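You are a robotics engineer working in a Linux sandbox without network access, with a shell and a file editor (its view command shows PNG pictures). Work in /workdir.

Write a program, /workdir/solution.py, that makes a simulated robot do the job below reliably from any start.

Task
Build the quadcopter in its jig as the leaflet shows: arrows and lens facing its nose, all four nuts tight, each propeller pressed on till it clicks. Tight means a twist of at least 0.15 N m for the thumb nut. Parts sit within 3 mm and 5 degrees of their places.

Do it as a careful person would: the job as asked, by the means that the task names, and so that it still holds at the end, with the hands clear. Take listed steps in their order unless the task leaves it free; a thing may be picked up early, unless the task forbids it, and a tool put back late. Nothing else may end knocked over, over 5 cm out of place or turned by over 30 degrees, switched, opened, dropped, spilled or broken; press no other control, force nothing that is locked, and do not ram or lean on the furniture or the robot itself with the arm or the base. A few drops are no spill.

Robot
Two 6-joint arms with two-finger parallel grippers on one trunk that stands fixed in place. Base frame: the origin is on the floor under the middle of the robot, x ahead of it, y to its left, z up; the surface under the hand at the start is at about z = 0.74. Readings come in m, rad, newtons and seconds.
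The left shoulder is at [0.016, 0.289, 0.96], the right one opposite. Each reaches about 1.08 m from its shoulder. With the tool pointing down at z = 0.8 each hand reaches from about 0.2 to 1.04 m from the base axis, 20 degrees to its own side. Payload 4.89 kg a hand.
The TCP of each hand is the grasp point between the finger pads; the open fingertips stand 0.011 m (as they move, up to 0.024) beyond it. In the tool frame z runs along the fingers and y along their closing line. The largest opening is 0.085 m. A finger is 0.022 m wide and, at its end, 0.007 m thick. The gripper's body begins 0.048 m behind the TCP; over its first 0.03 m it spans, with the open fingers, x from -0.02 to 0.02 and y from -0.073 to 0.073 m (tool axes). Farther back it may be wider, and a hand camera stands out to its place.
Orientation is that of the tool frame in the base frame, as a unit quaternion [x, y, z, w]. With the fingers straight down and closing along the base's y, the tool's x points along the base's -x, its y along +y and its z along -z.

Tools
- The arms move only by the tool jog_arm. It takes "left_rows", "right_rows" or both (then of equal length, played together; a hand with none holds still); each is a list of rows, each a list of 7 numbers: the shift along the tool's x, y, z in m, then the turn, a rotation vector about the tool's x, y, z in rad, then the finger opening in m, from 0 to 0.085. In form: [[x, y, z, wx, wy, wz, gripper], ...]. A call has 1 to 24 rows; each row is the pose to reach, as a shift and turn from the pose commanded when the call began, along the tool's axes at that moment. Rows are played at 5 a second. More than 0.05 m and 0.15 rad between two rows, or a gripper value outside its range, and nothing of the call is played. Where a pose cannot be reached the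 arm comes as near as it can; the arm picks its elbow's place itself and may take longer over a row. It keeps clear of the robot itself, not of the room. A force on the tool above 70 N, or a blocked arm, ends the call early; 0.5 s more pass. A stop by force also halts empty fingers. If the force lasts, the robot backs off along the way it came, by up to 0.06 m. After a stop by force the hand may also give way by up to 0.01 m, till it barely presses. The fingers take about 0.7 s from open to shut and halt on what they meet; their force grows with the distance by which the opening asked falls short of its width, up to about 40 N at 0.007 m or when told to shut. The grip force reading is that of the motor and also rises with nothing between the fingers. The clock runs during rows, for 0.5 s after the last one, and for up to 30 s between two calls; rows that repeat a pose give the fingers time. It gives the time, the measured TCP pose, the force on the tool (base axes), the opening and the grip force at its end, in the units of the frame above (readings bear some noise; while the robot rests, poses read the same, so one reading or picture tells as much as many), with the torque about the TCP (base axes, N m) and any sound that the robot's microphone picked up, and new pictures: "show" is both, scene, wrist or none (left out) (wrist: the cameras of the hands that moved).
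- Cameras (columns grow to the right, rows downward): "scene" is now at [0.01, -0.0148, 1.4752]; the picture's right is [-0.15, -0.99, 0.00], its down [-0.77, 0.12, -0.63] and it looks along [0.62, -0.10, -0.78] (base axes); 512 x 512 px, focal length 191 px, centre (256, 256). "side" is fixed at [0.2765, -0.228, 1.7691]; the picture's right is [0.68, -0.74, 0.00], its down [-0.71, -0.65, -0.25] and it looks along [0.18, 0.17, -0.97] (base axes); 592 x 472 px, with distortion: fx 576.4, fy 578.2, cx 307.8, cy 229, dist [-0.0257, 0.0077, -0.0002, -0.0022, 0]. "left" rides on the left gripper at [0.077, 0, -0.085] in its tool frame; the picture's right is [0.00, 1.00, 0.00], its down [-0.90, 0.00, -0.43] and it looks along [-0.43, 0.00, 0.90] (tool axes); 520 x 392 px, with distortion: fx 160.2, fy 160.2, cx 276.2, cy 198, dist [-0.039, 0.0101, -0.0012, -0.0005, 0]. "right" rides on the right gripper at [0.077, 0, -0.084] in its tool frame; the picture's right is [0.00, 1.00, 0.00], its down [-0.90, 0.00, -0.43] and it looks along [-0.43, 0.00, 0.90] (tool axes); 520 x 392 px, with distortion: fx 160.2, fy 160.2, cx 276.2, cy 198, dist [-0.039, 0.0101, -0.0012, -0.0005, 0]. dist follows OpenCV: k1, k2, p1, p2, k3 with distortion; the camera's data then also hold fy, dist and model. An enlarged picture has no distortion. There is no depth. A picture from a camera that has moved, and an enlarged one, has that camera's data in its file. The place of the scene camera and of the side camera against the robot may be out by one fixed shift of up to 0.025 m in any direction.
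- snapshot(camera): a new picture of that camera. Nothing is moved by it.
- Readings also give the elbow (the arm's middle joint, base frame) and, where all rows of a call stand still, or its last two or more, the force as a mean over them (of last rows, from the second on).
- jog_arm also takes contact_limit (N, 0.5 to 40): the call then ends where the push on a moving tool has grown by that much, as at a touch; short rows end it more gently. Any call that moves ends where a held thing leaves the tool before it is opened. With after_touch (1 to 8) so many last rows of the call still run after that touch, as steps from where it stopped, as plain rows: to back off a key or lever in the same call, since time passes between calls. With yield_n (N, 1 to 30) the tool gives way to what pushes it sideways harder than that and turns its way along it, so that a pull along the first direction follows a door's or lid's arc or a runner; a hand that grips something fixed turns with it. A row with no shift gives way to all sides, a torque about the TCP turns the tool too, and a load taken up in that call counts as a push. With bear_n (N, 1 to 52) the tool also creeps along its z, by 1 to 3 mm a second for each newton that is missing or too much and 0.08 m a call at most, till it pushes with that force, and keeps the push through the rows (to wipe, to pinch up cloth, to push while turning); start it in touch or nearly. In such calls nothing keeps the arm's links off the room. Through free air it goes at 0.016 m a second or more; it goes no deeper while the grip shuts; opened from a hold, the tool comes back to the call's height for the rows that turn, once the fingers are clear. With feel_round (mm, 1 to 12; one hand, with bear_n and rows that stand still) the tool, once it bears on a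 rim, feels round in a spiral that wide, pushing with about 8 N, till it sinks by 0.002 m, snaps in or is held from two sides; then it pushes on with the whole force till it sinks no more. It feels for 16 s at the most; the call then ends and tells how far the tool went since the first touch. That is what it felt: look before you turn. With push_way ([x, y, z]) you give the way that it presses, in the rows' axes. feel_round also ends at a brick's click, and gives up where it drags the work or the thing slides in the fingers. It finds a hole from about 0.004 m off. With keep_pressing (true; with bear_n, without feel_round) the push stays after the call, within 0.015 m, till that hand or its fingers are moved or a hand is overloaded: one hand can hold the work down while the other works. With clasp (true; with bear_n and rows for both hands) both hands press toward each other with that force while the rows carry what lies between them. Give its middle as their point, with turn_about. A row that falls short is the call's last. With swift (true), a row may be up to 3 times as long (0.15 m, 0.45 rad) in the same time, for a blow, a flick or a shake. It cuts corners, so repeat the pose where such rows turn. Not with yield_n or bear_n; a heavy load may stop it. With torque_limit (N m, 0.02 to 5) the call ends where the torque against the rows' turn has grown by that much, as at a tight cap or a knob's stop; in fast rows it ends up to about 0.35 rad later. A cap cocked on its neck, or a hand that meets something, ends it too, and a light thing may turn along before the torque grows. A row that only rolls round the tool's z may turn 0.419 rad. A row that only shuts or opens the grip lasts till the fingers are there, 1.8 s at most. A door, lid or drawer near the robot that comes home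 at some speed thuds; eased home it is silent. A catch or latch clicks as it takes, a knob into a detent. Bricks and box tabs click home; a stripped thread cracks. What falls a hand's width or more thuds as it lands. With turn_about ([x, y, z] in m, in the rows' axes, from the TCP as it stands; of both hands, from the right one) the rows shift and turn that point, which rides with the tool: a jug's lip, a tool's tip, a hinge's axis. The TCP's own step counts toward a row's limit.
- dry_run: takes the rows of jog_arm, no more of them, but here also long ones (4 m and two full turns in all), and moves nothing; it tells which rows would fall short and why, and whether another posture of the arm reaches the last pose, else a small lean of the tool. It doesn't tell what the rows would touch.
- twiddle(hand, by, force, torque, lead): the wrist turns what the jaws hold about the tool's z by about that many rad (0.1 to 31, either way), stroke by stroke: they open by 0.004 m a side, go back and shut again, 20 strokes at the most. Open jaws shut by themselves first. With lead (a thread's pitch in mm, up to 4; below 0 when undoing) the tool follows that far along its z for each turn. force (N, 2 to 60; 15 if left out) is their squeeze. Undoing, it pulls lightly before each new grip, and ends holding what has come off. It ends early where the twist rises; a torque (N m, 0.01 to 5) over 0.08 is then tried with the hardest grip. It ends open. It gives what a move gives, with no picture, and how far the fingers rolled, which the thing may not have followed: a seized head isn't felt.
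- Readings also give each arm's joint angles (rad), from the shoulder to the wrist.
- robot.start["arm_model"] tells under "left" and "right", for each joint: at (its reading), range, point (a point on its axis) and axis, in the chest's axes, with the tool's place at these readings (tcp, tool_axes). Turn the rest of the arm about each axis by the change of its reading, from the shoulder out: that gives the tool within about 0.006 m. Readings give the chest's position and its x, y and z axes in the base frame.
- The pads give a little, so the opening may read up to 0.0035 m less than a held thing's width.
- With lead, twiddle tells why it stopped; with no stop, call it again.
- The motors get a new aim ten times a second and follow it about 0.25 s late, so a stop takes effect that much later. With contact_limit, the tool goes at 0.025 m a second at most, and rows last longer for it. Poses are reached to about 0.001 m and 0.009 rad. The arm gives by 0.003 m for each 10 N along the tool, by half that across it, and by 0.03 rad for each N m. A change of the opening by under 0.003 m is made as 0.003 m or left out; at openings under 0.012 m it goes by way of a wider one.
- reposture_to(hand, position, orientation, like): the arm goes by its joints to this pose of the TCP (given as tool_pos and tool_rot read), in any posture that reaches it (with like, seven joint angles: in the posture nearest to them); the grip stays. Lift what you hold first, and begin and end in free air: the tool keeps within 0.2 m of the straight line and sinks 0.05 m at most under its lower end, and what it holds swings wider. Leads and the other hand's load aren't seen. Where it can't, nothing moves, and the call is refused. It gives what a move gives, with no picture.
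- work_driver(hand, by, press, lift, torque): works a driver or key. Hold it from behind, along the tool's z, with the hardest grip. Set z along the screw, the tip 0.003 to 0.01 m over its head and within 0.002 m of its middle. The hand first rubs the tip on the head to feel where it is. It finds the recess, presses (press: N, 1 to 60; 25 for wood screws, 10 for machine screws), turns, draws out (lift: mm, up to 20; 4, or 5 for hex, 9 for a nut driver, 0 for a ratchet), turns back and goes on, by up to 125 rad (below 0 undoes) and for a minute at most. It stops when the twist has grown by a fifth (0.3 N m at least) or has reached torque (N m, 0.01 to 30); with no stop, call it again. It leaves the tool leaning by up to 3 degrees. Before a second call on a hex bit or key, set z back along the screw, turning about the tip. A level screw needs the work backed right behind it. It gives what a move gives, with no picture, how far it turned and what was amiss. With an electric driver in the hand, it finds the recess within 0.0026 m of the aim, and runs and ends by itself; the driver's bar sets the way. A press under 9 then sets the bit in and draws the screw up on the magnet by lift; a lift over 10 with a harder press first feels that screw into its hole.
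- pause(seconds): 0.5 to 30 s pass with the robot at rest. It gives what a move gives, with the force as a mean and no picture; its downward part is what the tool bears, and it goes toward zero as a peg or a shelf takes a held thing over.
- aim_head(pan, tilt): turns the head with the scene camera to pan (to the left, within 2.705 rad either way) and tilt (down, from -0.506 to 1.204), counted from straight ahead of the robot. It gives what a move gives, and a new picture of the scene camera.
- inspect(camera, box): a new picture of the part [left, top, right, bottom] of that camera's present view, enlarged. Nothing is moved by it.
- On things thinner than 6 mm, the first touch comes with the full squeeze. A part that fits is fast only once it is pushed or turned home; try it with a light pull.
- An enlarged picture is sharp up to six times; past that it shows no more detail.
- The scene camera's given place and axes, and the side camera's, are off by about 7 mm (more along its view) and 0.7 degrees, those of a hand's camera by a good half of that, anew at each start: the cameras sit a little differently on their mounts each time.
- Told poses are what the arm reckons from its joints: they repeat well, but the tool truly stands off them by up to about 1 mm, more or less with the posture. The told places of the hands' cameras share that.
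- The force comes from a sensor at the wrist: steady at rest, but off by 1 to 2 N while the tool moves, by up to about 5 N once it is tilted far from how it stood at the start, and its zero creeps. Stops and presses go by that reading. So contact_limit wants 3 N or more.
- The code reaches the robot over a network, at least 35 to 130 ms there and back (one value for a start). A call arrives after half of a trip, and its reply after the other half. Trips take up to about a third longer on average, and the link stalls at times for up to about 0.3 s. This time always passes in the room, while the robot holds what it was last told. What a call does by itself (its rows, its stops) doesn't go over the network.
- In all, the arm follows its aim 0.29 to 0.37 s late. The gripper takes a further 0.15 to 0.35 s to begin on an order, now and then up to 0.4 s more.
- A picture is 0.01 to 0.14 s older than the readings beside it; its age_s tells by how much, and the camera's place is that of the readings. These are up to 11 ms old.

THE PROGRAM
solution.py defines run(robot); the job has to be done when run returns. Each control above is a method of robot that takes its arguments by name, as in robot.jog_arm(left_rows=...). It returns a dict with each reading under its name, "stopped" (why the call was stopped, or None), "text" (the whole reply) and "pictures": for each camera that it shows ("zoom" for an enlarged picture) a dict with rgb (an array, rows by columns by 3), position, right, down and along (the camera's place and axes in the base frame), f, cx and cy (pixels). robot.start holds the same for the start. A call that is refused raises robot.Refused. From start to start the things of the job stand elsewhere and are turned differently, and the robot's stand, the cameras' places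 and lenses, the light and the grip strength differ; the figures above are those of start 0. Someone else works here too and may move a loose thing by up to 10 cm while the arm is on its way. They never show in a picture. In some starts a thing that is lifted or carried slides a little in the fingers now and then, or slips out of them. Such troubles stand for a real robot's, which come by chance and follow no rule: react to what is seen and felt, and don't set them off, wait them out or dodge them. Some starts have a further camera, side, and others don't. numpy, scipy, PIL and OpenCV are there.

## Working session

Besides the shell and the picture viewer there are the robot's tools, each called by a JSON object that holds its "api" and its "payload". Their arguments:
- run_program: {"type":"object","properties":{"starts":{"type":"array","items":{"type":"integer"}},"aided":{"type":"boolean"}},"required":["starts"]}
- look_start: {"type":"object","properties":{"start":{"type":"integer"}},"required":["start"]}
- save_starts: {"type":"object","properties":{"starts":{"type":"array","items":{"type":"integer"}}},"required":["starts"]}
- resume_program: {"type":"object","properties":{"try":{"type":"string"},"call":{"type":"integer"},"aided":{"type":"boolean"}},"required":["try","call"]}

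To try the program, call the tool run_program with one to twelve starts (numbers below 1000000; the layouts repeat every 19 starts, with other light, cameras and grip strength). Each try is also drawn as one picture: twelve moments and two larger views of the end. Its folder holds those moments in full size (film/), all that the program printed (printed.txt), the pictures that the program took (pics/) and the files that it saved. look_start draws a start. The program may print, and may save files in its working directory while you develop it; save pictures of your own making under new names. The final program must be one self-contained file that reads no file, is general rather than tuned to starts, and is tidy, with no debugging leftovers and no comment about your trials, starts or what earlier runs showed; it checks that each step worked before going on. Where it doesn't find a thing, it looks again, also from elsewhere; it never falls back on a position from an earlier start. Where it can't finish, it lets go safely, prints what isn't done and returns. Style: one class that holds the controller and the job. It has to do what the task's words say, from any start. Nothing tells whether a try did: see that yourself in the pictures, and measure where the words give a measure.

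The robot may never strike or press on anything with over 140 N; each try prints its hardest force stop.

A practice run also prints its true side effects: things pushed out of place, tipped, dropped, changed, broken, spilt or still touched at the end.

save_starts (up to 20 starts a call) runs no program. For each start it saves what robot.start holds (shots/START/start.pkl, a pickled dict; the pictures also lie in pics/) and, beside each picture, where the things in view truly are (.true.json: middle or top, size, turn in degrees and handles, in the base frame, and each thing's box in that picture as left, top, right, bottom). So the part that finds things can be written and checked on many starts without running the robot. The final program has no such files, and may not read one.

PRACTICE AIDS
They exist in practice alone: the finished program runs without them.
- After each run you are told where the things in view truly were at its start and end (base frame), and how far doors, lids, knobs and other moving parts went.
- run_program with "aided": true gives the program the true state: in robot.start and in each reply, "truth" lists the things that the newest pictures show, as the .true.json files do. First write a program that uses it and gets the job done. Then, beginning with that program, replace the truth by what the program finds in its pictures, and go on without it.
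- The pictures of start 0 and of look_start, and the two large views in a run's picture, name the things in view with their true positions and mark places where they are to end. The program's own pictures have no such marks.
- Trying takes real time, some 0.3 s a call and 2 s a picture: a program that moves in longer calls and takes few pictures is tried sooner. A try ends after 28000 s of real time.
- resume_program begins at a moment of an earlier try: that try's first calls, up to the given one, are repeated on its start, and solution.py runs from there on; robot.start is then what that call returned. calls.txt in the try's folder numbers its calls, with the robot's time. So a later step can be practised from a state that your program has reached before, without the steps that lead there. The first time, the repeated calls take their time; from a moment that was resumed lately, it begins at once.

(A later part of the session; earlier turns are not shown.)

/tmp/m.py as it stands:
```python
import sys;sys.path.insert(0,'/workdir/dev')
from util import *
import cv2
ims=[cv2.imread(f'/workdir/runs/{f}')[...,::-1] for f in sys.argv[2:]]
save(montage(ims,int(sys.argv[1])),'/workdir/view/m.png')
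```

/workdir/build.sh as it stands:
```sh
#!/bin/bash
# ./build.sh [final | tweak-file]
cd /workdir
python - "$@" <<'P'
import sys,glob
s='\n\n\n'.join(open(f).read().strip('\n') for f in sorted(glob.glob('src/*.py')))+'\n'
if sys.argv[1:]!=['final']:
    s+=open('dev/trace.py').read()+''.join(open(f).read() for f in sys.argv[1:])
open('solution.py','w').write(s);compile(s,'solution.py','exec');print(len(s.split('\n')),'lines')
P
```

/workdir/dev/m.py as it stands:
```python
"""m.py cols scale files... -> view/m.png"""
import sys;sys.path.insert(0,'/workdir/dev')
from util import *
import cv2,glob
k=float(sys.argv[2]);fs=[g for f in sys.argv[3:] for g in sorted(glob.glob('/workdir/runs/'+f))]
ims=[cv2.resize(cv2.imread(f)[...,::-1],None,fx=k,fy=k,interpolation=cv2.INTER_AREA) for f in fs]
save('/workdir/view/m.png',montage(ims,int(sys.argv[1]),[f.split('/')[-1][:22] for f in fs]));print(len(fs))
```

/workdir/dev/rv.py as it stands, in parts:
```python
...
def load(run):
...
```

```bash
cd /workdir && python - <<'E'
import glob,re,collections,numpy as np
sl=collections.defaultdict(list);n=collections.Counter();out=collections.Counter()
for f in sorted(glob.glob('runs/01[5-9]_start*/log.txt')):
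    kind=None
    for l in open(f):
        m=re.search(r'reloc \d ([a-z ]+) \[',l)
        if m: kind=m[1].replace('green ','').replace('orange ','')
        if ' gripped d' in l: n[kind]+=1
        if 'slipped out' in l and 'SETBACK' in l: out[kind]+=1
        m=re.search(r'inhand d \[([^\]]*)\] \[([^\]]*)\]',l)
        if m:
            d=np.array(m[1].split(),float)
            if abs(d[2])>1.2: sl[kind].append(round(d[2],1))
for k in n: print(k,n[k],'out',out[k],'slides',sorted(sl[k]))
E
sed -n 585,600p runs/019_start202/log.txt | head -0; grep -n 'c5[89][0-9] ' runs/019_start202/log.txt | cut -c1-170 | head; grep -A14 'c7[0-9][0-9] .*chose right thumb nut \[-1[56]' runs/019_start202/log.txt | grep -E 'plan|gripped|touch|set down' | cut -c1-200|head
```

```text
motor arm 258 out 5 slides [np.float64(-43.9), np.float64(-43.1), np.float64(-39.0), np.float64(-21.7), np.float64(-4.6), np.float64(-3.3), np.float64(-3.3), np.float64(-2.5), np.float64(-2.1), np.float64(-2.0), np.float64(-1.8), np.float64(-1.6), np.float64(1.9), np.float64(2.0)]
speed controller 95 out 5 slides []
flight controller 71 out 0 slides [np.float64(3.7), np.float64(3.9), np.float64(4.1), np.float64(4.2), np.float64(4.7), np.float64(5.0)]
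camera 114 out 0 slides [np.float64(3.4), np.float64(3.5), np.float64(3.8), np.float64(6.4), np.float64(6.7)]
sleeve 296 out 4 slides [np.float64(-1.6), np.float64(-1.3), np.float64(1.4), np.float64(5.2)]
top plate 60 out 1 slides []
thumb nut 323 out 1 slides [np.float64(-2.1)]
propeller 240 out 0 slides [np.float64(-1.9), np.float64(-1.3), np.float64(-1.3), np.float64(-1.3), np.float64(1.3), np.float64(1.7), np.float64(1.9), np.float64(2.4), np.float64(2.5)]
291:1219.3 c581    WORK r [ 0.1 -0.6] [1.7 1.2 0.8 0.9]
292:1219.3 c581    chose right thumb nut [-169.4 -198.2 -17.8] tilt 89.9 yaw -22.2 c0.90 s0.31 l0.01
293:1228.1 c584    reloc 1 thumb nut [-159.7 -192.0 -22.8] tilt 46.7 yaw 7.8 c0.92 s0.72 l0.20
294:1228.1 c586     # dry_run {} right hand would fall short: row 4 (row 4: the arm would meet the robot's body; short by 0.023 m and 0.0 rad; another posture of the arm 
295:1228.1 c587    plan cost 46.7 MAT w19 open 24 tilt 18 head -0.20 tip [-4.7  0.4 14.4] -> [84.6 -167.1 -2.7] tilt 90.1 yaw 175.2 tilt 29 head 1.48
296:1235.2 c590    reloc 2 thumb nut [-159.7 -192.1 -23.0] tilt 46.8 yaw 8.0 c0.89 s0.58 l0.24
297:1235.2 c591     # dry_run {} right hand would fall short: row 7 (row 7: the arm would meet the robot's body; short by 0.023 m and 0.0 rad; another posture of the arm 
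298:1235.2 c592    plan cost 48.4 MAT w19 open 24 tilt 27 head -0.22 tip [-5.   0.5 15.7] -> [84.7 -167.1 -4.1] tilt 90.1 yaw 174.4 tilt 19 head 1.46
299:1244.5 c595    reloc 3 thumb nut [-159.9 -192.2 -23.1] tilt 46.4 yaw 8.0 c0.89 s0.59 l0.20
300:1244.5 c596     # dry_run {} right hand would fall short: row 5 (row 5: the arm would meet the robot's body; short by 0.022 m and 0.0 rad; another posture of the arm 
```

```bash
cd /workdir && ./build.sh final && python dev/lint.py && grep -nE 'open\(|pickle|_T\b|trace|truth|imwrite|import ' solution.py | cut -c1-140; sed -n 1,30p solution.py; cp solution.py old/final_020.py
```

```text
2131 lines
unused def run
2131 lines; >120: 0 >130: 0 max 120
7:import contextlib
8:import itertools
9:from dataclasses import dataclass, field
10:from functools import cache, cached_property
12:import cv2
13:import numpy as np
14:from scipy.spatial.transform import Rotation
"""Builds the trainer quadcopter in its jig, in the order of the leaflet.

Parts are found by colour and measured by fitting small solid models to the hand
cameras' pictures. Grasps are chosen against a height map of the bench. Lengths
are metres, except in the drawings of the parts, which are in millimetres.
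"""
import contextlib
import itertools
from dataclasses import dataclass, field
from functools import cache, cached_property

import cv2
import numpy as np
from scipy.spatial.transform import Rotation

MM = 1e-3
X, Y, Z = np.eye(3)
DOWN = np.diag([-1.0, 1.0, -1.0])


# ---------------------------------------------------------------- poses

def turn(vector):
    return Rotation.from_rotvec(vector).as_matrix()


def rotvec(matrix):
    return Rotation.from_matrix(matrix).as_rotvec()
```

{"api": "run_program", "payload": {"starts": [190,191,193,196,199,201,205,208,240,226,213,217]}}

```text
start 190: the program ran to its end; ended at 1458 s after 945 calls; force stops 0; side effects: none; picture: runs/020_start190/film.png
truly, at the start (base frame, m): motor arm middle [0.402, 0.131, 0.778], turned -90.0 degrees; spacer sleeve middle [0.494, -0.04, 0.766], turned 149.0 degrees; motor arm middle [0.454, 0.131, 0.778], turned -90.0 degrees; spacer sleeve middle [0.694, 0.16, 0.752], turned -63.0 degrees; motor arm middle [0.506, 0.131, 0.778], turned -90.0 degrees; spacer sleeve middle [0.685, 0.001, 0.752], turned -56.0 degrees; motor arm middle [0.558, 0.131, 0.778], turned -90.0 degrees; spacer sleeve middle [0.683, 0.072, 0.752], turned 150.0 degrees; speed controller middle [0.407, -0.262, 0.761], turned -73.0 degrees; flight controller middle [0.634, -0.19, 0.762], turned 38.0 degrees; flight camera middle [0.688, -0.388, 0.753], turned 52.0 degrees; top plate middle [0.605, -0.4, 0.767], turned -90.0 degrees; thumb nut middle [0.336, -0.241, 0.747], turned -122.0 degrees; push-on propeller middle [0.392, -0.376, 0.77], turned -90.0 degrees; thumb nut middle [0.471, 0.039, 0.761], turned -77.0 degrees; push-on propeller middle [0.432, -0.376, 0.77], turned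 -90.0 degrees
truly, at the end (base frame, m): motor arm middle [0.447, -0.058, 0.785], turned 135.0 degrees; spacer sleeve middle [0.536, -0.093, 0.786], turned 131.0 degrees; motor arm middle [0.448, -0.182, 0.785], turned -134.0 degrees; spacer sleeve middle [0.482, -0.092, 0.789], turned -78.0 degrees; motor arm middle [0.571, -0.182, 0.784], turned -46.0 degrees; spacer sleeve middle [0.537, -0.147, 0.786], turned -103.0 degrees; motor arm middle [0.571, -0.057, 0.784], turned 45.0 degrees; spacer sleeve middle [0.482, -0.147, 0.789], turned -175.0 degrees; speed controller middle [0.51, -0.12, 0.775], turned -90.0 degrees; flight controller middle [0.51, -0.119, 0.785], turned -90.0 degrees; flight camera middle [0.57, -0.119, 0.779], turned -89.0 degrees; top plate middle [0.511, -0.12, 0.806], turned -90.0 degrees; thumb nut middle [0.336, -0.241, 0.747], turned -122.0 degrees; push-on propeller middle [0.392, -0.376, 0.77], turned -90.0 degrees; thumb nut middle [0.498, -0.019, 0.761], turned -75.0 degrees; push-on propeller middle [0.432, -0.376, 0.77], turned -90.0 degrees
Setback: the speed controller slipped out of the fingers
Stopped: too many tries
Not done: front left nut, front right nut, rear right nut, rear left nut, front left propeller, front right propeller, rear right propeller, rear left propeller, squaring it up in the jig

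start 191: the program ran to its end; ended at 1928 s after 868 calls; force stops 0; side effects: none; picture: runs/020_start191/film.png
truly, at the start (base frame, m): motor arm middle [0.352, 0.231, 0.778], turned -90.0 degrees; spacer sleeve middle [0.292, 0.239, 0.752], turned 44.0 degrees; motor arm middle [0.404, 0.231, 0.778], turned -90.0 degrees; spacer sleeve middle [0.59, 0.144, 0.766], turned -21.0 degrees; motor arm middle [0.456, 0.231, 0.778], turned -90.0 degrees; spacer sleeve middle [0.553, -0.012, 0.766], turned -45.0 degrees; motor arm middle [0.508, 0.231, 0.778], turned -90.0 degrees; spacer sleeve middle [0.605, -0.141, 0.766], turned -69.0 degrees; speed controller middle [0.531, -0.395, 0.754], turned -138.0 degrees; flight controller middle [0.607, -0.074, 0.762], turned -77.0 degrees; flight camera middle [0.672, 0.056, 0.753], turned -58.0 degrees; top plate middle [0.555, -0.3, 0.767], turned -90.0 degrees; thumb nut middle [0.29, -0.279, 0.75], turned -89.0 degrees; push-on propeller middle [0.342, -0.276, 0.77], turned -90.0 degrees; thumb nut middle [0.379, 0.031, 0.761], turned 135.0 degrees; push-on propeller middle [0.382, -0.276, 0.77], turned -90.0 degrees
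truly, at the end (base frame, m): motor arm middle [0.398, 0.042, 0.784], turned 136.0 degrees; spacer sleeve middle [0.433, -0.046, 0.786], turned 54.0 degrees; motor arm middle [0.399, -0.081, 0.784], turned -135.0 degrees; spacer sleeve middle [0.487, -0.047, 0.786], turned -21.0 degrees; motor arm middle [0.522, 0.042, 0.784], turned 45.0 degrees; spacer sleeve middle [0.487, 0.008, 0.786], turned -30.0 degrees; motor arm middle [0.522, -0.081, 0.784], turned -45.0 degrees; spacer sleeve middle [0.433, 0.008, 0.786], turned -97.0 degrees; speed controller middle [0.46, -0.019, 0.774], turned -90.0 degrees; flight controller middle [0.46, -0.019, 0.784], turned -90.0 degrees; flight camera middle [0.521, -0.02, 0.78], turned -90.0 degrees; top plate middle [0.46, -0.019, 0.804], turned -90.0 degrees; thumb nut middle [0.487, -0.046, 0.808], turned -173.0 degrees; push-on propeller middle [0.368, 0.072, 0.802], turned -45.0 degrees; thumb nut middle [0.433, -0.046, 0.808], turned 144.0 degrees; push-on propeller middle [0.369, -0.111, 0.802], turned -136.0 degrees
Setback: the sleeve is no longer where it was
The quadcopter is built.

start 193: the program ran to its end; ended at 2168 s after 995 calls; force stops 0; side effects: none; picture: runs/020_start193/film.png
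truly, at the start (base frame, m): motor arm middle [0.402, 0.181, 0.778], turned -90.0 degrees; spacer sleeve middle [0.563, 0.287, 0.752], turned -28.0 degrees; motor arm middle [0.454, 0.181, 0.778], turned -90.0 degrees; spacer sleeve middle [0.683, 0.201, 0.746], turned -97.0 degrees; motor arm middle [0.506, 0.181, 0.778], turned -90.0 degrees; spacer sleeve middle [0.6, -0.109, 0.766], turned -83.0 degrees; motor arm middle [0.558, 0.181, 0.778], turned -90.0 degrees; spacer sleeve middle [0.674, -0.173, 0.752], turned 62.0 degrees; speed controller middle [0.582, -0.27, 0.761], turned -92.0 degrees; flight controller middle [0.697, -0.356, 0.748], turned -119.0 degrees; flight camera middle [0.604, 0.059, 0.767], turned -153.0 degrees; top plate middle [0.605, -0.35, 0.767], turned -90.0 degrees; thumb nut middle [0.437, -0.181, 0.761], turned 73.0 degrees; push-on propeller middle [0.392, -0.326, 0.77], turned -90.0 degrees; thumb nut middle [0.372, -0.176, 0.761], turned -38.0 degrees; push-on propeller middle [0.432, -0.326, 0.77], turned -90.0 degrees
truly, at the end (base frame, m): motor arm middle [0.449, -0.008, 0.784], turned 135.0 degrees; spacer sleeve middle [0.537, -0.043, 0.786], turned 3.0 degrees; motor arm middle [0.448, -0.131, 0.784], turned -135.0 degrees; spacer sleeve middle [0.483, -0.042, 0.786], turned 25.0 degrees; motor arm middle [0.571, -0.133, 0.784], turned -45.0 degrees; spacer sleeve middle [0.537, -0.097, 0.786], turned -97.0 degrees; motor arm middle [0.572, -0.008, 0.784], turned 46.0 degrees; spacer sleeve middle [0.483, -0.097, 0.786], turned 61.0 degrees; speed controller middle [0.51, -0.07, 0.774], turned -91.0 degrees; flight controller middle [0.51, -0.07, 0.784], turned -91.0 degrees; flight camera middle [0.57, -0.071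, 0.78], turned -91.0 degrees; top plate middle [0.51, -0.07, 0.804], turned -91.0 degrees; thumb nut middle [0.537, -0.097, 0.808], turned 60.0 degrees; push-on propeller middle [0.419, 0.022, 0.802], turned -45.0 degrees; thumb nut middle [0.484, -0.043, 0.808], turned -63.0 degrees; push-on propeller middle [0.418, -0.161, 0.802], turned -136.0 degrees
Setback: the camera is no longer where it was
Setback: the top plate slipped out of the fingers
The quadcopter is built.

start 196: the program ran to its end; ended at 1893 s after 789 calls; force stops 0; side effects: none; picture: runs/020_start196/film.png
truly, at the start (base frame, m): motor arm middle [0.402, 0.231, 0.778], turned -90.0 degrees; spacer sleeve middle [0.342, 0.151, 0.752], turned -46.0 degrees; motor arm middle [0.454, 0.231, 0.778], turned -90.0 degrees; spacer sleeve middle [0.603, 0.127, 0.766], turned -97.0 degrees; motor arm middle [0.506, 0.231, 0.778], turned -90.0 degrees; spacer sleeve middle [0.639, 0.242, 0.766], turned -151.0 degrees; motor arm middle [0.558, 0.231, 0.778], turned -90.0 degrees; spacer sleeve middle [0.592, 0.265, 0.766], turned -90.0 degrees; speed controller middle [0.381, -0.158, 0.761], turned -139.0 degrees; flight controller middle [0.645, 0.019, 0.762], turned -177.0 degrees; flight camera middle [0.659, -0.103, 0.767], turned 21.0 degrees; top plate middle [0.605, -0.3, 0.767], turned -90.0 degrees; thumb nut middle [0.326, 0.015, 0.747], turned -175.0 degrees; push-on propeller middle [0.392, -0.276, 0.77], turned -90.0 degrees; thumb nut middle [0.551, 0.142, 0.761], turned 53.0 degrees; push-on propeller middle [0.432, -0.276, 0.77], turned -90.0 degrees
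truly, at the end (base frame, m): motor arm middle [0.448, 0.042, 0.784], turned 136.0 degrees; spacer sleeve middle [0.537, -0.047, 0.786], turned -55.0 degrees; motor arm middle [0.448, -0.081, 0.784], turned -135.0 degrees; spacer sleeve middle [0.538, 0.007, 0.786], turned -50.0 degrees; motor arm middle [0.572, -0.082, 0.784], turned -45.0 degrees; spacer sleeve middle [0.483, -0.047, 0.786], turned -128.0 degrees; motor arm middle [0.572, 0.042, 0.784], turned 45.0 degrees; spacer sleeve middle [0.483, 0.008, 0.786], turned -98.0 degrees; speed controller middle [0.51, -0.02, 0.774], turned -91.0 degrees; flight controller middle [0.51, -0.02, 0.784], turned -91.0 degrees; flight camera middle [0.57, -0.02, 0.78], turned -90.0 degrees; top plate middle [0.51, -0.02, 0.804], turned -91.0 degrees; thumb nut middle [0.537, -0.047, 0.808], turned 134.0 degrees; push-on propeller middle [0.418, 0.072, 0.802], turned -45.0 degrees; thumb nut middle [0.483, 0.007, 0.808], turned 13.0 degrees; push-on propeller middle [0.418, -0.111, 0.802], turned -135.0 degrees
Setback: the sleeve is no longer where it was
The quadcopter is built.

start 199: the program ran to its end; ended at 1751 s after 792 calls; force stops 0; side effects: none; picture: runs/020_start199/film.png
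truly, at the start (base frame, m): motor arm middle [0.402, 0.181, 0.778], turned -90.0 degrees; spacer sleeve middle [0.427, 0.089, 0.766], turned 101.0 degrees; motor arm middle [0.454, 0.181, 0.778], turned -90.0 degrees; spacer sleeve middle [0.619, 0.082, 0.766], turned 108.0 degrees; motor arm middle [0.506, 0.181, 0.778], turned -90.0 degrees; spacer sleeve middle [0.631, 0.05, 0.766], turned 86.0 degrees; motor arm middle [0.558, 0.181, 0.778], turned -90.0 degrees; spacer sleeve middle [0.616, -0.188, 0.766], turned -94.0 degrees; speed controller middle [0.506, -0.164, 0.761], turned -140.0 degrees; flight controller middle [0.669, -0.22, 0.756], turned 5.0 degrees; flight camera middle [0.679, -0.142, 0.753], turned 20.0 degrees; top plate middle [0.605, -0.35, 0.767], turned -90.0 degrees; thumb nut middle [0.402, -0.206, 0.761], turned 177.0 degrees; push-on propeller middle [0.392, -0.326, 0.77], turned -90.0 degrees; thumb nut middle [0.337, 0.192, 0.747], turned 51.0 degrees; push-on propeller middle [0.432, -0.326, 0.77], turned -90.0 degrees
truly, at the end (base frame, m): motor arm middle [0.449, -0.008, 0.784], turned 135.0 degrees; spacer sleeve middle [0.483, -0.096, 0.786], turned 130.0 degrees; motor arm middle [0.449, -0.131, 0.784], turned -134.0 degrees; spacer sleeve middle [0.483, -0.042, 0.786], turned 80.0 degrees; motor arm middle [0.572, -0.009, 0.784], turned 45.0 degrees; spacer sleeve middle [0.537, -0.043, 0.786], turned 69.0 degrees; motor arm middle [0.571, -0.132, 0.784], turned -46.0 degrees; spacer sleeve middle [0.536, -0.097, 0.786], turned -52.0 degrees; speed controller middle [0.51, -0.07, 0.774], turned -91.0 degrees; flight controller middle [0.51, -0.07, 0.784], turned -91.0 degrees; flight camera middle [0.57, -0.071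, 0.78], turned -91.0 degrees; top plate middle [0.51, -0.07, 0.804], turned -91.0 degrees; thumb nut middle [0.537, -0.097, 0.808], turned 99.0 degrees; push-on propeller middle [0.419, 0.022, 0.802], turned -45.0 degrees; thumb nut middle [0.483, -0.042, 0.808], turned -4.0 degrees; push-on propeller middle [0.419, -0.162, 0.802], turned -135.0 degrees
The quadcopter is built.

start 201: the program ran to its end; ended at 2126 s after 935 calls; force stops 0; side effects: none; picture: runs/020_start201/film.png
truly, at the start (base frame, m): motor arm middle [0.402, 0.281, 0.778], turned -90.0 degrees; spacer sleeve middle [0.357, 0.24, 0.766], turned 64.0 degrees; motor arm middle [0.454, 0.281, 0.778], turned -90.0 degrees; spacer sleeve middle [0.644, 0.148, 0.766], turned -144.0 degrees; motor arm middle [0.506, 0.281, 0.778], turned -90.0 degrees; spacer sleeve middle [0.641, 0.328, 0.766], turned -16.0 degrees; motor arm middle [0.558, 0.281, 0.778], turned -90.0 degrees; spacer sleeve middle [0.682, 0.072, 0.752], turned -97.0 degrees; speed controller middle [0.459, 0.152, 0.761], turned -165.0 degrees; flight controller middle [0.653, -0.115, 0.762], turned 116.0 degrees; flight camera middle [0.702, -0.034, 0.752], turned -86.0 degrees; top plate middle [0.605, -0.25, 0.767], turned -90.0 degrees; thumb nut middle [0.54, -0.117, 0.761], turned 4.0 degrees; push-on propeller middle [0.392, -0.226, 0.77], turned -90.0 degrees; thumb nut middle [0.333, -0.198, 0.747], turned -94.0 degrees; push-on propeller middle [0.432, -0.226, 0.77], turned -90.0 degrees
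truly, at the end (base frame, m): motor arm middle [0.448, 0.092, 0.784], turned 135.0 degrees; spacer sleeve middle [0.483, 0.058, 0.786], turned -132.0 degrees; motor arm middle [0.449, -0.031, 0.784], turned -135.0 degrees; spacer sleeve middle [0.537, 0.057, 0.786], turned -130.0 degrees; motor arm middle [0.572, 0.092, 0.784], turned 46.0 degrees; spacer sleeve middle [0.483, 0.003, 0.786], turned -16.0 degrees; motor arm middle [0.572, -0.032, 0.784], turned -45.0 degrees; spacer sleeve middle [0.537, 0.004, 0.786], turned -97.0 degrees; speed controller middle [0.51, 0.03, 0.774], turned -90.0 degrees; flight controller middle [0.51, 0.031, 0.784], turned -90.0 degrees; flight camera middle [0.57, 0.031, 0.78], turned -90.0 degrees; top plate middle [0.51, 0.03, 0.804], turned -90.0 degrees; thumb nut middle [0.537, 0.058, 0.808], turned -28.0 degrees; push-on propeller middle [0.418, 0.122, 0.802], turned -45.0 degrees; thumb nut middle [0.483, 0.058, 0.808], turned -124.0 degrees; push-on propeller middle [0.419, -0.061, 0.802], turned -135.0 degrees
Setback: the thumb nut is no longer where it was
The quadcopter is built.

start 205: the program ran to its end; ended at 1602 s after 969 calls; force stops 0; side effects: none; picture: runs/020_start205/film.png
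truly, at the start (base frame, m): motor arm middle [0.402, 0.281, 0.778], turned -90.0 degrees; spacer sleeve middle [0.47, 0.199, 0.766], turned -141.0 degrees; motor arm middle [0.454, 0.281, 0.778], turned -90.0 degrees; spacer sleeve middle [0.68, 0.337, 0.746], turned 96.0 degrees; motor arm middle [0.506, 0.281, 0.778], turned -90.0 degrees; spacer sleeve middle [0.687, -0.042, 0.752], turned -70.0 degrees; motor arm middle [0.558, 0.281, 0.778], turned -90.0 degrees; spacer sleeve middle [0.664, 0.172, 0.766], turned 148.0 degrees; speed controller middle [0.578, -0.34, 0.755], turned 23.0 degrees; flight controller middle [0.663, -0.093, 0.757], turned -9.0 degrees; flight camera middle [0.614, -0.109, 0.767], turned -78.0 degrees; top plate middle [0.605, -0.25, 0.767], turned -90.0 degrees; thumb nut middle [0.335, 0.279, 0.747], turned 178.0 degrees; push-on propeller middle [0.392, -0.226, 0.77], turned -90.0 degrees; thumb nut middle [0.356, 0.21, 0.761], turned -177.0 degrees; push-on propeller middle [0.432, -0.226, 0.77], turned -90.0 degrees
truly, at the end (base frame, m): motor arm middle [0.448, 0.092, 0.785], turned 135.0 degrees; spacer sleeve middle [0.536, 0.003, 0.786], turned -128.0 degrees; motor arm middle [0.447, -0.032, 0.785], turned -135.0 degrees; spacer sleeve middle [0.483, 0.058, 0.789], turned 16.0 degrees; motor arm middle [0.571, 0.092, 0.784], turned 45.0 degrees; spacer sleeve middle [0.536, 0.057, 0.786], turned -55.0 degrees; motor arm middle [0.571, -0.032, 0.784], turned -45.0 degrees; spacer sleeve middle [0.483, 0.003, 0.789], turned 162.0 degrees; speed controller middle [0.51, 0.03, 0.775], turned -90.0 degrees; flight controller middle [0.51, 0.03, 0.785], turned -90.0 degrees; flight camera middle [0.57, 0.03, 0.779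], turned -90.0 degrees; top plate middle [0.511, 0.03, 0.806], turned -90.0 degrees; thumb nut middle [0.335, 0.279, 0.747], turned 178.0 degrees; push-on propeller middle [0.392, -0.226, 0.77], turned -90.0 degrees; thumb nut middle [0.356, 0.21, 0.761], turned -177.0 degrees; push-on propeller middle [0.432, -0.226, 0.77], turned -90.0 degrees
Stopped: too many tries
Not done: front left nut, front right nut, rear right nut, rear left nut, front left propeller, front right propeller, rear right propeller, rear left propeller, squaring it up in the jig

start 208: the program ran to its end; ended at 1804 s after 804 calls; force stops 0; side effects: none; picture: runs/020_start208/film.png
truly, at the start (base frame, m): motor arm middle [0.352, 0.231, 0.778], turned -90.0 degrees; spacer sleeve middle [0.557, 0.338, 0.752], turned -32.0 degrees; motor arm middle [0.404, 0.231, 0.778], turned -90.0 degrees; spacer sleeve middle [0.63, 0.092, 0.752], turned -130.0 degrees; motor arm middle [0.456, 0.231, 0.778], turned -90.0 degrees; spacer sleeve middle [0.575, 0.055, 0.766], turned 136.0 degrees; motor arm middle [0.508, 0.231, 0.778], turned -90.0 degrees; spacer sleeve middle [0.623, 0.054, 0.752], turned -16.0 degrees; speed controller middle [0.331, -0.033, 0.761], turned -29.0 degrees; flight controller middle [0.562, 0.111, 0.762], turned -74.0 degrees; flight camera middle [0.637, -0.027, 0.752], turned -135.0 degrees; top plate middle [0.555, -0.3, 0.767], turned -90.0 degrees; thumb nut middle [0.293, -0.289, 0.747], turned 121.0 degrees; push-on propeller middle [0.342, -0.276, 0.77], turned -90.0 degrees; thumb nut middle [0.386, -0.129, 0.761], turned -143.0 degrees; push-on propeller middle [0.382, -0.276, 0.77], turned -90.0 degrees
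truly, at the end (base frame, m): motor arm middle [0.399, 0.042, 0.784], turned 135.0 degrees; spacer sleeve middle [0.433, 0.007, 0.786], turned -51.0 degrees; motor arm middle [0.399, -0.081, 0.784], turned -134.0 degrees; spacer sleeve middle [0.433, -0.046, 0.786], turned -101.0 degrees; motor arm middle [0.522, 0.042, 0.784], turned 46.0 degrees; spacer sleeve middle [0.487, 0.007, 0.786], turned 174.0 degrees; motor arm middle [0.523, -0.082, 0.784], turned -44.0 degrees; spacer sleeve middle [0.487, -0.047, 0.786], turned 7.0 degrees; speed controller middle [0.46, -0.02, 0.774], turned -90.0 degrees; flight controller middle [0.46, -0.02, 0.784], turned -90.0 degrees; flight camera middle [0.521, -0.02, 0.78], turned -90.0 degrees; top plate middle [0.46, -0.019, 0.804], turned -90.0 degrees; thumb nut middle [0.434, 0.007, 0.808], turned -53.0 degrees; push-on propeller middle [0.369, 0.072, 0.802], turned -45.0 degrees; thumb nut middle [0.488, -0.047, 0.808], turned -177.0 degrees; push-on propeller middle [0.369, -0.112, 0.802], turned -135.0 degrees
The quadcopter is built.

start 240: the program ran to its end; ended at 2042 s after 911 calls; force stops 0; side effects: none; picture: runs/020_start240/film.png
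truly, at the start (base frame, m): motor arm middle [0.302, 0.131, 0.778], turned -90.0 degrees; spacer sleeve middle [0.578, 0.183, 0.746], turned -91.0 degrees; motor arm middle [0.354, 0.131, 0.778], turned -90.0 degrees; spacer sleeve middle [0.549, -0.023, 0.766], turned 36.0 degrees; motor arm middle [0.406, 0.131, 0.778], turned -90.0 degrees; spacer sleeve middle [0.577, -0.056, 0.752], turned 25.0 degrees; motor arm middle [0.458, 0.131, 0.778], turned -90.0 degrees; spacer sleeve middle [0.501, 0.042, 0.766], turned -48.0 degrees; speed controller middle [0.441, -0.247, 0.761], turned -96.0 degrees; flight controller middle [0.577, -0.301, 0.756], turned -66.0 degrees; flight camera middle [0.529, -0.185, 0.767], turned -1.0 degrees; top plate middle [0.505, -0.4, 0.767], turned -90.0 degrees; thumb nut middle [0.283, 0.03, 0.761], turned 134.0 degrees; push-on propeller middle [0.292, -0.376, 0.77], turned -90.0 degrees; thumb nut middle [0.245, -0.311, 0.749], turned -127.0 degrees; push-on propeller middle [0.332, -0.376, 0.77], turned -90.0 degrees
truly, at the end (base frame, m): motor arm middle [0.349, -0.181, 0.784], turned -135.0 degrees; spacer sleeve middle [0.383, -0.093, 0.786], turned -1.0 degrees; motor arm middle [0.349, -0.058, 0.784], turned 135.0 degrees; spacer sleeve middle [0.437, -0.093, 0.786], turned 36.0 degrees; motor arm middle [0.472, -0.058, 0.784], turned 45.0 degrees; spacer sleeve middle [0.437, -0.147, 0.786], turned -23.0 degrees; motor arm middle [0.472, -0.181, 0.784], turned -44.0 degrees; spacer sleeve middle [0.383, -0.147, 0.786], turned -41.0 degrees; speed controller middle [0.41, -0.12, 0.774], turned -91.0 degrees; flight controller middle [0.41, -0.12, 0.784], turned -91.0 degrees; flight camera middle [0.47, -0.12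, 0.78], turned -91.0 degrees; top plate middle [0.41, -0.119, 0.804], turned -90.0 degrees; thumb nut middle [0.438, -0.093, 0.808], turned 46.0 degrees; push-on propeller middle [0.319, -0.028, 0.802], turned 135.0 degrees; thumb nut middle [0.383, -0.146, 0.808], turned 159.0 degrees; push-on propeller middle [0.319, -0.211, 0.802], turned 44.0 degrees
Setback: the motor arm slipped out of the fingers
Setback: the top plate slipped out of the fingers
The quadcopter is built.

start 226: the program ran to its end; ended at 2003 s after 882 calls; force stops 0; side effects: none; picture: runs/020_start226/film.png
truly, at the start (base frame, m): motor arm middle [0.352, 0.331, 0.778], turned -90.0 degrees; spacer sleeve middle [0.609, 0.412, 0.766], turned -108.0 degrees; motor arm middle [0.404, 0.331, 0.778], turned -90.0 degrees; spacer sleeve middle [0.632, 0.142, 0.746], turned -89.0 degrees; motor arm middle [0.456, 0.331, 0.778], turned -90.0 degrees; spacer sleeve middle [0.597, 0.217, 0.766], turned -12.0 degrees; motor arm middle [0.508, 0.331, 0.778], turned -90.0 degrees; spacer sleeve middle [0.671, 0.324, 0.752], turned 13.0 degrees; speed controller middle [0.489, -0.046, 0.761], turned -153.0 degrees; flight controller middle [0.613, 0.074, 0.756], turned 87.0 degrees; flight camera middle [0.67, -0.048, 0.753], turned -56.0 degrees; top plate middle [0.555, -0.2, 0.767], turned -90.0 degrees; thumb nut middle [0.288, 0.17, 0.747], turned -118.0 degrees; push-on propeller middle [0.342, -0.176, 0.77], turned -90.0 degrees; thumb nut middle [0.294, -0.082, 0.747], turned -138.0 degrees; push-on propeller middle [0.382, -0.176, 0.77], turned -90.0 degrees
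truly, at the end (base frame, m): motor arm middle [0.398, 0.142, 0.784], turned 136.0 degrees; spacer sleeve middle [0.433, 0.108, 0.786], turned -139.0 degrees; motor arm middle [0.399, 0.019, 0.784], turned -134.0 degrees; spacer sleeve middle [0.487, 0.107, 0.786], turned 122.0 degrees; motor arm middle [0.522, 0.018, 0.784], turned -45.0 degrees; spacer sleeve middle [0.487, 0.053, 0.786], turned -10.0 degrees; motor arm middle [0.522, 0.142, 0.784], turned 45.0 degrees; spacer sleeve middle [0.433, 0.053, 0.786], turned 8.0 degrees; speed controller middle [0.46, 0.08, 0.774], turned -90.0 degrees; flight controller middle [0.461, 0.081, 0.784], turned -90.0 degrees; flight camera middle [0.521, 0.08, 0.78], turned -90.0 degrees; top plate middle [0.461, 0.08, 0.804], turned -90.0 degrees; thumb nut middle [0.434, 0.108, 0.808], turned -155.0 degrees; push-on propeller middle [0.368, 0.171, 0.802], turned -45.0 degrees; thumb nut middle [0.487, 0.053, 0.808], turned 176.0 degrees; push-on propeller middle [0.369, -0.012, 0.802], turned -136.0 degrees
The quadcopter is built.

start 213: the program ran to its end; ended at 1927 s after 817 calls; force stops 0; side effects: none; picture: runs/020_start213/film.png
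truly, at the start (base frame, m): motor arm middle [0.352, 0.131, 0.778], turned -90.0 degrees; spacer sleeve middle [0.602, 0.248, 0.752], turned -26.0 degrees; motor arm middle [0.404, 0.131, 0.778], turned -90.0 degrees; spacer sleeve middle [0.611, -0.021, 0.766], turned 175.0 degrees; motor arm middle [0.456, 0.131, 0.778], turned -90.0 degrees; spacer sleeve middle [0.573, 0.003, 0.766], turned -142.0 degrees; motor arm middle [0.508, 0.131, 0.778], turned -90.0 degrees; spacer sleeve middle [0.63, -0.258, 0.752], turned 17.0 degrees; speed controller middle [0.5, -0.255, 0.761], turned 97.0 degrees; flight controller middle [0.613, -0.185, 0.762], turned 130.0 degrees; flight camera middle [0.665, 0.155, 0.753], turned -23.0 degrees; top plate middle [0.555, -0.4, 0.767], turned -90.0 degrees; thumb nut middle [0.379, -0.165, 0.761], turned 36.0 degrees; push-on propeller middle [0.342, -0.376, 0.77], turned -90.0 degrees; thumb nut middle [0.357, 0.002, 0.761], turned 168.0 degrees; push-on propeller middle [0.382, -0.376, 0.77], turned -90.0 degrees
truly, at the end (base frame, m): motor arm middle [0.398, -0.059, 0.784], turned 136.0 degrees; spacer sleeve middle [0.433, -0.147, 0.786], turned -48.0 degrees; motor arm middle [0.399, -0.181, 0.784], turned -135.0 degrees; spacer sleeve middle [0.488, -0.147, 0.786], turned 175.0 degrees; motor arm middle [0.523, -0.058, 0.784], turned 44.0 degrees; spacer sleeve middle [0.487, -0.093, 0.786], turned -158.0 degrees; motor arm middle [0.522, -0.181, 0.784], turned -44.0 degrees; spacer sleeve middle [0.433, -0.093, 0.786], turned 0.0 degrees; speed controller middle [0.46, -0.12, 0.774], turned -90.0 degrees; flight controller middle [0.46, -0.12, 0.784], turned -90.0 degrees; flight camera middle [0.521, -0.12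, 0.78], turned -91.0 degrees; top plate middle [0.46, -0.12, 0.804], turned -90.0 degrees; thumb nut middle [0.487, -0.147, 0.808], turned 4.0 degrees; push-on propeller middle [0.368, -0.029, 0.802], turned -45.0 degrees; thumb nut middle [0.433, -0.147, 0.808], turned 132.0 degrees; push-on propeller middle [0.369, -0.212, 0.802], turned 45.0 degrees
The quadcopter is built.

start 217: the program ran to its end; ended at 1861 s after 797 calls; force stops 0; side effects: none; picture: runs/020_start217/film.png
truly, at the start (base frame, m): motor arm middle [0.452, 0.231, 0.778], turned -90.0 degrees; spacer sleeve middle [0.731, 0.325, 0.752], turned 13.0 degrees; motor arm middle [0.504, 0.231, 0.778], turned -90.0 degrees; spacer sleeve middle [0.722, -0.088, 0.752], turned 41.0 degrees; motor arm middle [0.556, 0.231, 0.778], turned -90.0 degrees; spacer sleeve middle [0.645, -0.095, 0.766], turned 134.0 degrees; motor arm middle [0.608, 0.231, 0.778], turned -90.0 degrees; spacer sleeve middle [0.742, 0.239, 0.752], turned -67.0 degrees; speed controller middle [0.545, -0.119, 0.761], turned 125.0 degrees; flight controller middle [0.756, -0.294, 0.748], turned -41.0 degrees; flight camera middle [0.673, 0.116, 0.767], turned 111.0 degrees; top plate middle [0.655, -0.3, 0.767], turned -90.0 degrees; thumb nut middle [0.621, 0.057, 0.761], turned -174.0 degrees; push-on propeller middle [0.442, -0.276, 0.77], turned -90.0 degrees; thumb nut middle [0.368, 0.106, 0.747], turned -7.0 degrees; push-on propeller middle [0.482, -0.276, 0.77], turned -90.0 degrees
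truly, at the end (base frame, m): motor arm middle [0.498, 0.042, 0.784], turned 136.0 degrees; spacer sleeve middle [0.588, -0.047, 0.786], turned -23.0 degrees; motor arm middle [0.498, -0.081, 0.784], turned -135.0 degrees; spacer sleeve middle [0.534, 0.008, 0.786], turned 11.0 degrees; motor arm middle [0.622, -0.082, 0.784], turned -45.0 degrees; spacer sleeve middle [0.533, -0.046, 0.786], turned -171.0 degrees; motor arm middle [0.623, 0.042, 0.784], turned 44.0 degrees; spacer sleeve middle [0.588, 0.007, 0.786], turned -52.0 degrees; speed controller middle [0.56, -0.019, 0.774], turned -90.0 degrees; flight controller middle [0.56, -0.019, 0.784], turned -90.0 degrees; flight camera middle [0.621, -0.019, 0.78], turned -90.0 degrees; top plate middle [0.561, -0.02, 0.804], turned -90.0 degrees; thumb nut middle [0.588, 0.008, 0.808], turned 132.0 degrees; push-on propeller middle [0.468, 0.072, 0.802], turned -44.0 degrees; thumb nut middle [0.534, 0.008, 0.808], turned 36.0 degrees; push-on propeller middle [0.468, -0.111, 0.802], turned -135.0 degrees
The quadcopter is built.
```

```bash
cd /workdir; ls runs/020_start205 runs/020_start205/film; ls runs/020_start205/pics | wc -l; grep -n twiddle runs/020_start205/calls.txt | tr '\n' ' '; echo; grep -n twiddle runs/020_start190/calls.txt | tr '\n' ' '; sed -n '/^class Seat/,/^def leaflet_steps/p' src/c_kit.py; sed -n '/^def leaflet_steps/,/^$/p' src/c_kit.py
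```

```text
runs/020_start205:
calls.txt
film
film.png
pics
printed.txt
solution.py

runs/020_start205/film:
00_0s.png
01_53s.png
02_93s.png
03_148s.png
04_242s.png
05_376s.png
06_531s.png
07_734s.png
08_913s.png
09_1127s.png
10_1319s.png
11_1602s.png
528

class Seat:
    """A place in the quadcopter. Heights are in mm above the frame's top."""
    name: str
    kind: Kind
    x: float
    y: float
    height: float       # of the part when it is home
    entry: float        # where it meets its post, pin or cradle
    rest: float         # where it comes to rest before it is screwed or pressed home
    yaw: float = 0.0
    carrier: "Seat" = None
    fast: bool = False  # whether its nut has come tight, or its propeller has clicked
    pose: Pose = None   # as measured once the part is there, from the frame

    @property
    def inside(self):
        """The height under which the part has found its way in."""
        return max(self.entry - 6, (self.entry + self.rest) / 2)

    def pose_at(self, height):
        return upright(np.array([self.x, self.y, height]) * MM, self.yaw)

    def carries(self, pose):
        """Whether a nut or propeller in that pose is on its post or shaft."""
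        x, y, height = pose.p / MM
        return (self.rest > self.height and np.hypot(x - self.x, y - self.y) < 3
                and self.height - 4 < height < self.entry - 1 and pose.R[2, 2] > 0.98)

    def holds(self, pose, share=1.0):
        """Whether a part in that pose is home and fast, within a share of the leeway allowed."""
        if self.rest > self.height and not self.fast:
            return False
        if self.carrier:
            return self.carries(pose)
        home, centre = self.pose_at(self.height), self.kind.model.centre
        return (np.linalg.norm(pose(centre) - home(centre)) < share * 2.6 * MM
                and self.kind.turn_between(pose, home) < share * np.radians(4.5))


def leaflet_steps():
def leaflet_steps():
    """All seats, in the order of the leaflet."""
    names = ["front left", "front right", "rear right", "rear left"]
    posts = [(name, 27 * sx, 27 * sy, np.arctan2(sy, sx)) for name, (sx, sy) in zip(names, CORNERS)]
    arms = [Seat(f"{name} arm", ARM, x, y, 0, 43.3, 0, yaw) for name, x, y, yaw in posts]
    return (arms
            + [Seat("speed controller", ESC, 0, 0, 0, 23, 0), Seat("flight controller", CONTROLLER, 0, 0, 8.7, 23, 8.7),
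               Seat("camera", CAMERA, 55, 0, 0, 8, 0)]
            + [Seat(f"{name} sleeve", SLEEVE, x, y, 6, 43.3, 6) for name, x, y, _ in posts]
            + [Seat("top plate", PLATE, 0, 0, 31, 43.3, 31)]
            + [Seat(f"{name} nut", NUT, x, y, 34, 43.3, 38.2) for name, x, y, _ in posts]
            + [Seat(f"{name} propeller", kind, 91.85 * np.sign(x), 91.85 * np.sign(y), 25.6, 33, 30.6, yaw, arm)
               for (name, x, y, yaw), kind, arm in zip(posts, PROPELLERS * 2, arms)])
```

View /workdir/runs/020_start205/film.png

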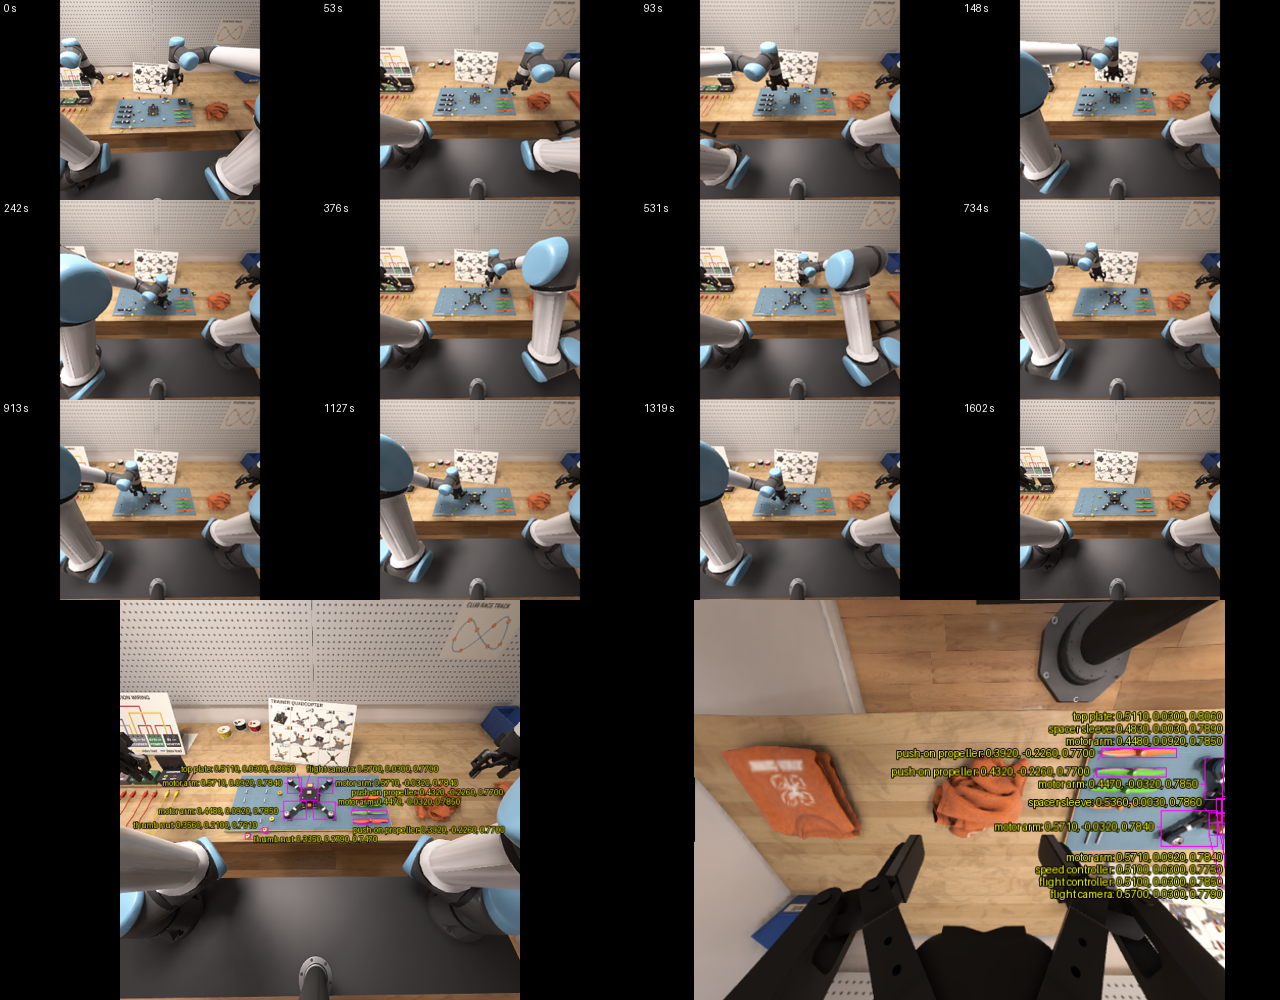

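```bash
cd /workdir && python - <<'E'
import glob,json,numpy as np
for run in ('020_start205',):
    fs=sorted(glob.glob(f'runs/{run}/pics/*_zoom.json'),key=lambda f:int(f.split('/')[-1].split('_')[0]))
    calls=[l.split() for l in open(f'runs/{run}/calls.txt')]
    ins=[c for c in calls if c[3]=='inspect']
    print(len(fs),len(ins)); print(json.load(open(fs[0])))
    out=[]
    for f,c in zip(fs,ins):
        d=json.load(open(f));p=np.array(d['position']);a=np.array(d['along'])
        hit=p+a*(0.77-p[2])/a[2]
        if 780<float(c[1])<1010: print(f.split('/')[-1][:-5],c[0],c[1],np.round((hit[:2]-[.51,.03])*1e3),round(p[2],3),round(d['f']))
E
```

```text
259 259
{'position': [0.5246, 0.0503, 1.054], 'right': [-0.0017, 1.0, -0.0003], 'down': [0.9038, 0.0016, 0.428], 'along': [0.428, 0.0004, -0.9038], 'f': 428.1, 'cx': 260.0, 'cy': 404.7, 'age_s': 0.03}
537_zoom 487 790.6 [  69. -280.] 0.876 436
540_zoom 490 795.6 [-1.  1.] 0.931 434
547_zoom 497 805.6 [14.  1.] 0.959 584
549_zoom 499 807.6 [102.   1.] 1.026 350
552_zoom 502 813.3 [113.   2.] 1.004 598
553_zoom 503 813.6 [113.   2.] 1.004 371
556_zoom 506 815.6 [13.  2.] 0.959 579
559_zoom 508 818.3 [101.   1.] 1.026 354
563_zoom 512 830.0 [ 86. 130.] 0.96 942
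564_zoom 513 830.4 [ 86. 130.] 0.96 399
567_zoom 516 834.6 [-14. 135.] 0.909 960
575_zoom 524 847.1 [-32. 146.] 0.864 955
583_zoom 532 861.2 [100.   1.] 1.027 372
587_zoom 535 867.9 [ 96. 104.] 0.96 930
588_zoom 536 868.3 [ 96. 104.] 0.96 399
591_zoom 539 872.5 [ -3. 108.] 0.91 952
599_zoom 547 885.1 [-20. 118.] 0.865 940
607_zoom 555 899.4 [101.   1.] 1.026 368
610_zoom 558 906.4 [105. 132.] 0.96 942
611_zoom 559 906.8 [105. 132.] 0.96 400
614_zoom 562 910.4 [  3. 132.] 0.91 952
624_zoom 571 923.8 [-17. 131.] 0.865 940
632_zoom 579 938.4 [102.   2.] 1.026 367
635_zoom 582 945.5 [134. 132.] 0.959 942
636_zoom 583 945.9 [134. 132.] 0.959 395
639_zoom 586 949.5 [ 32. 132.] 0.909 952
648_zoom 594 962.6 [ 11. 131.] 0.865 955
656_zoom 602 976.6 [101.   2.] 1.026 368
659_zoom 605 984.2 [107. 120.] 0.961 929
660_zoom 606 984.6 [107. 120.] 0.961 399
663_zoom 609 989.0 [  7. 125.] 0.91 952
670_zoom 616 1001.5 [-11. 136.] 0.865 955
```

```bash
cd /workdir/dev && python m.py 4 0.85 '020_start205/pics/547_zoom.png' '020_start205/pics/552_zoom.png' '020_start205/pics/553_zoom.png' '020_start205/pics/556_zoom.png' '020_start205/pics/559_zoom.png' '020_start205/pics/563_zoom.png' '020_start205/pics/575_zoom.png' '020_start205/pics/587_zoom.png'
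```

```text
8
```

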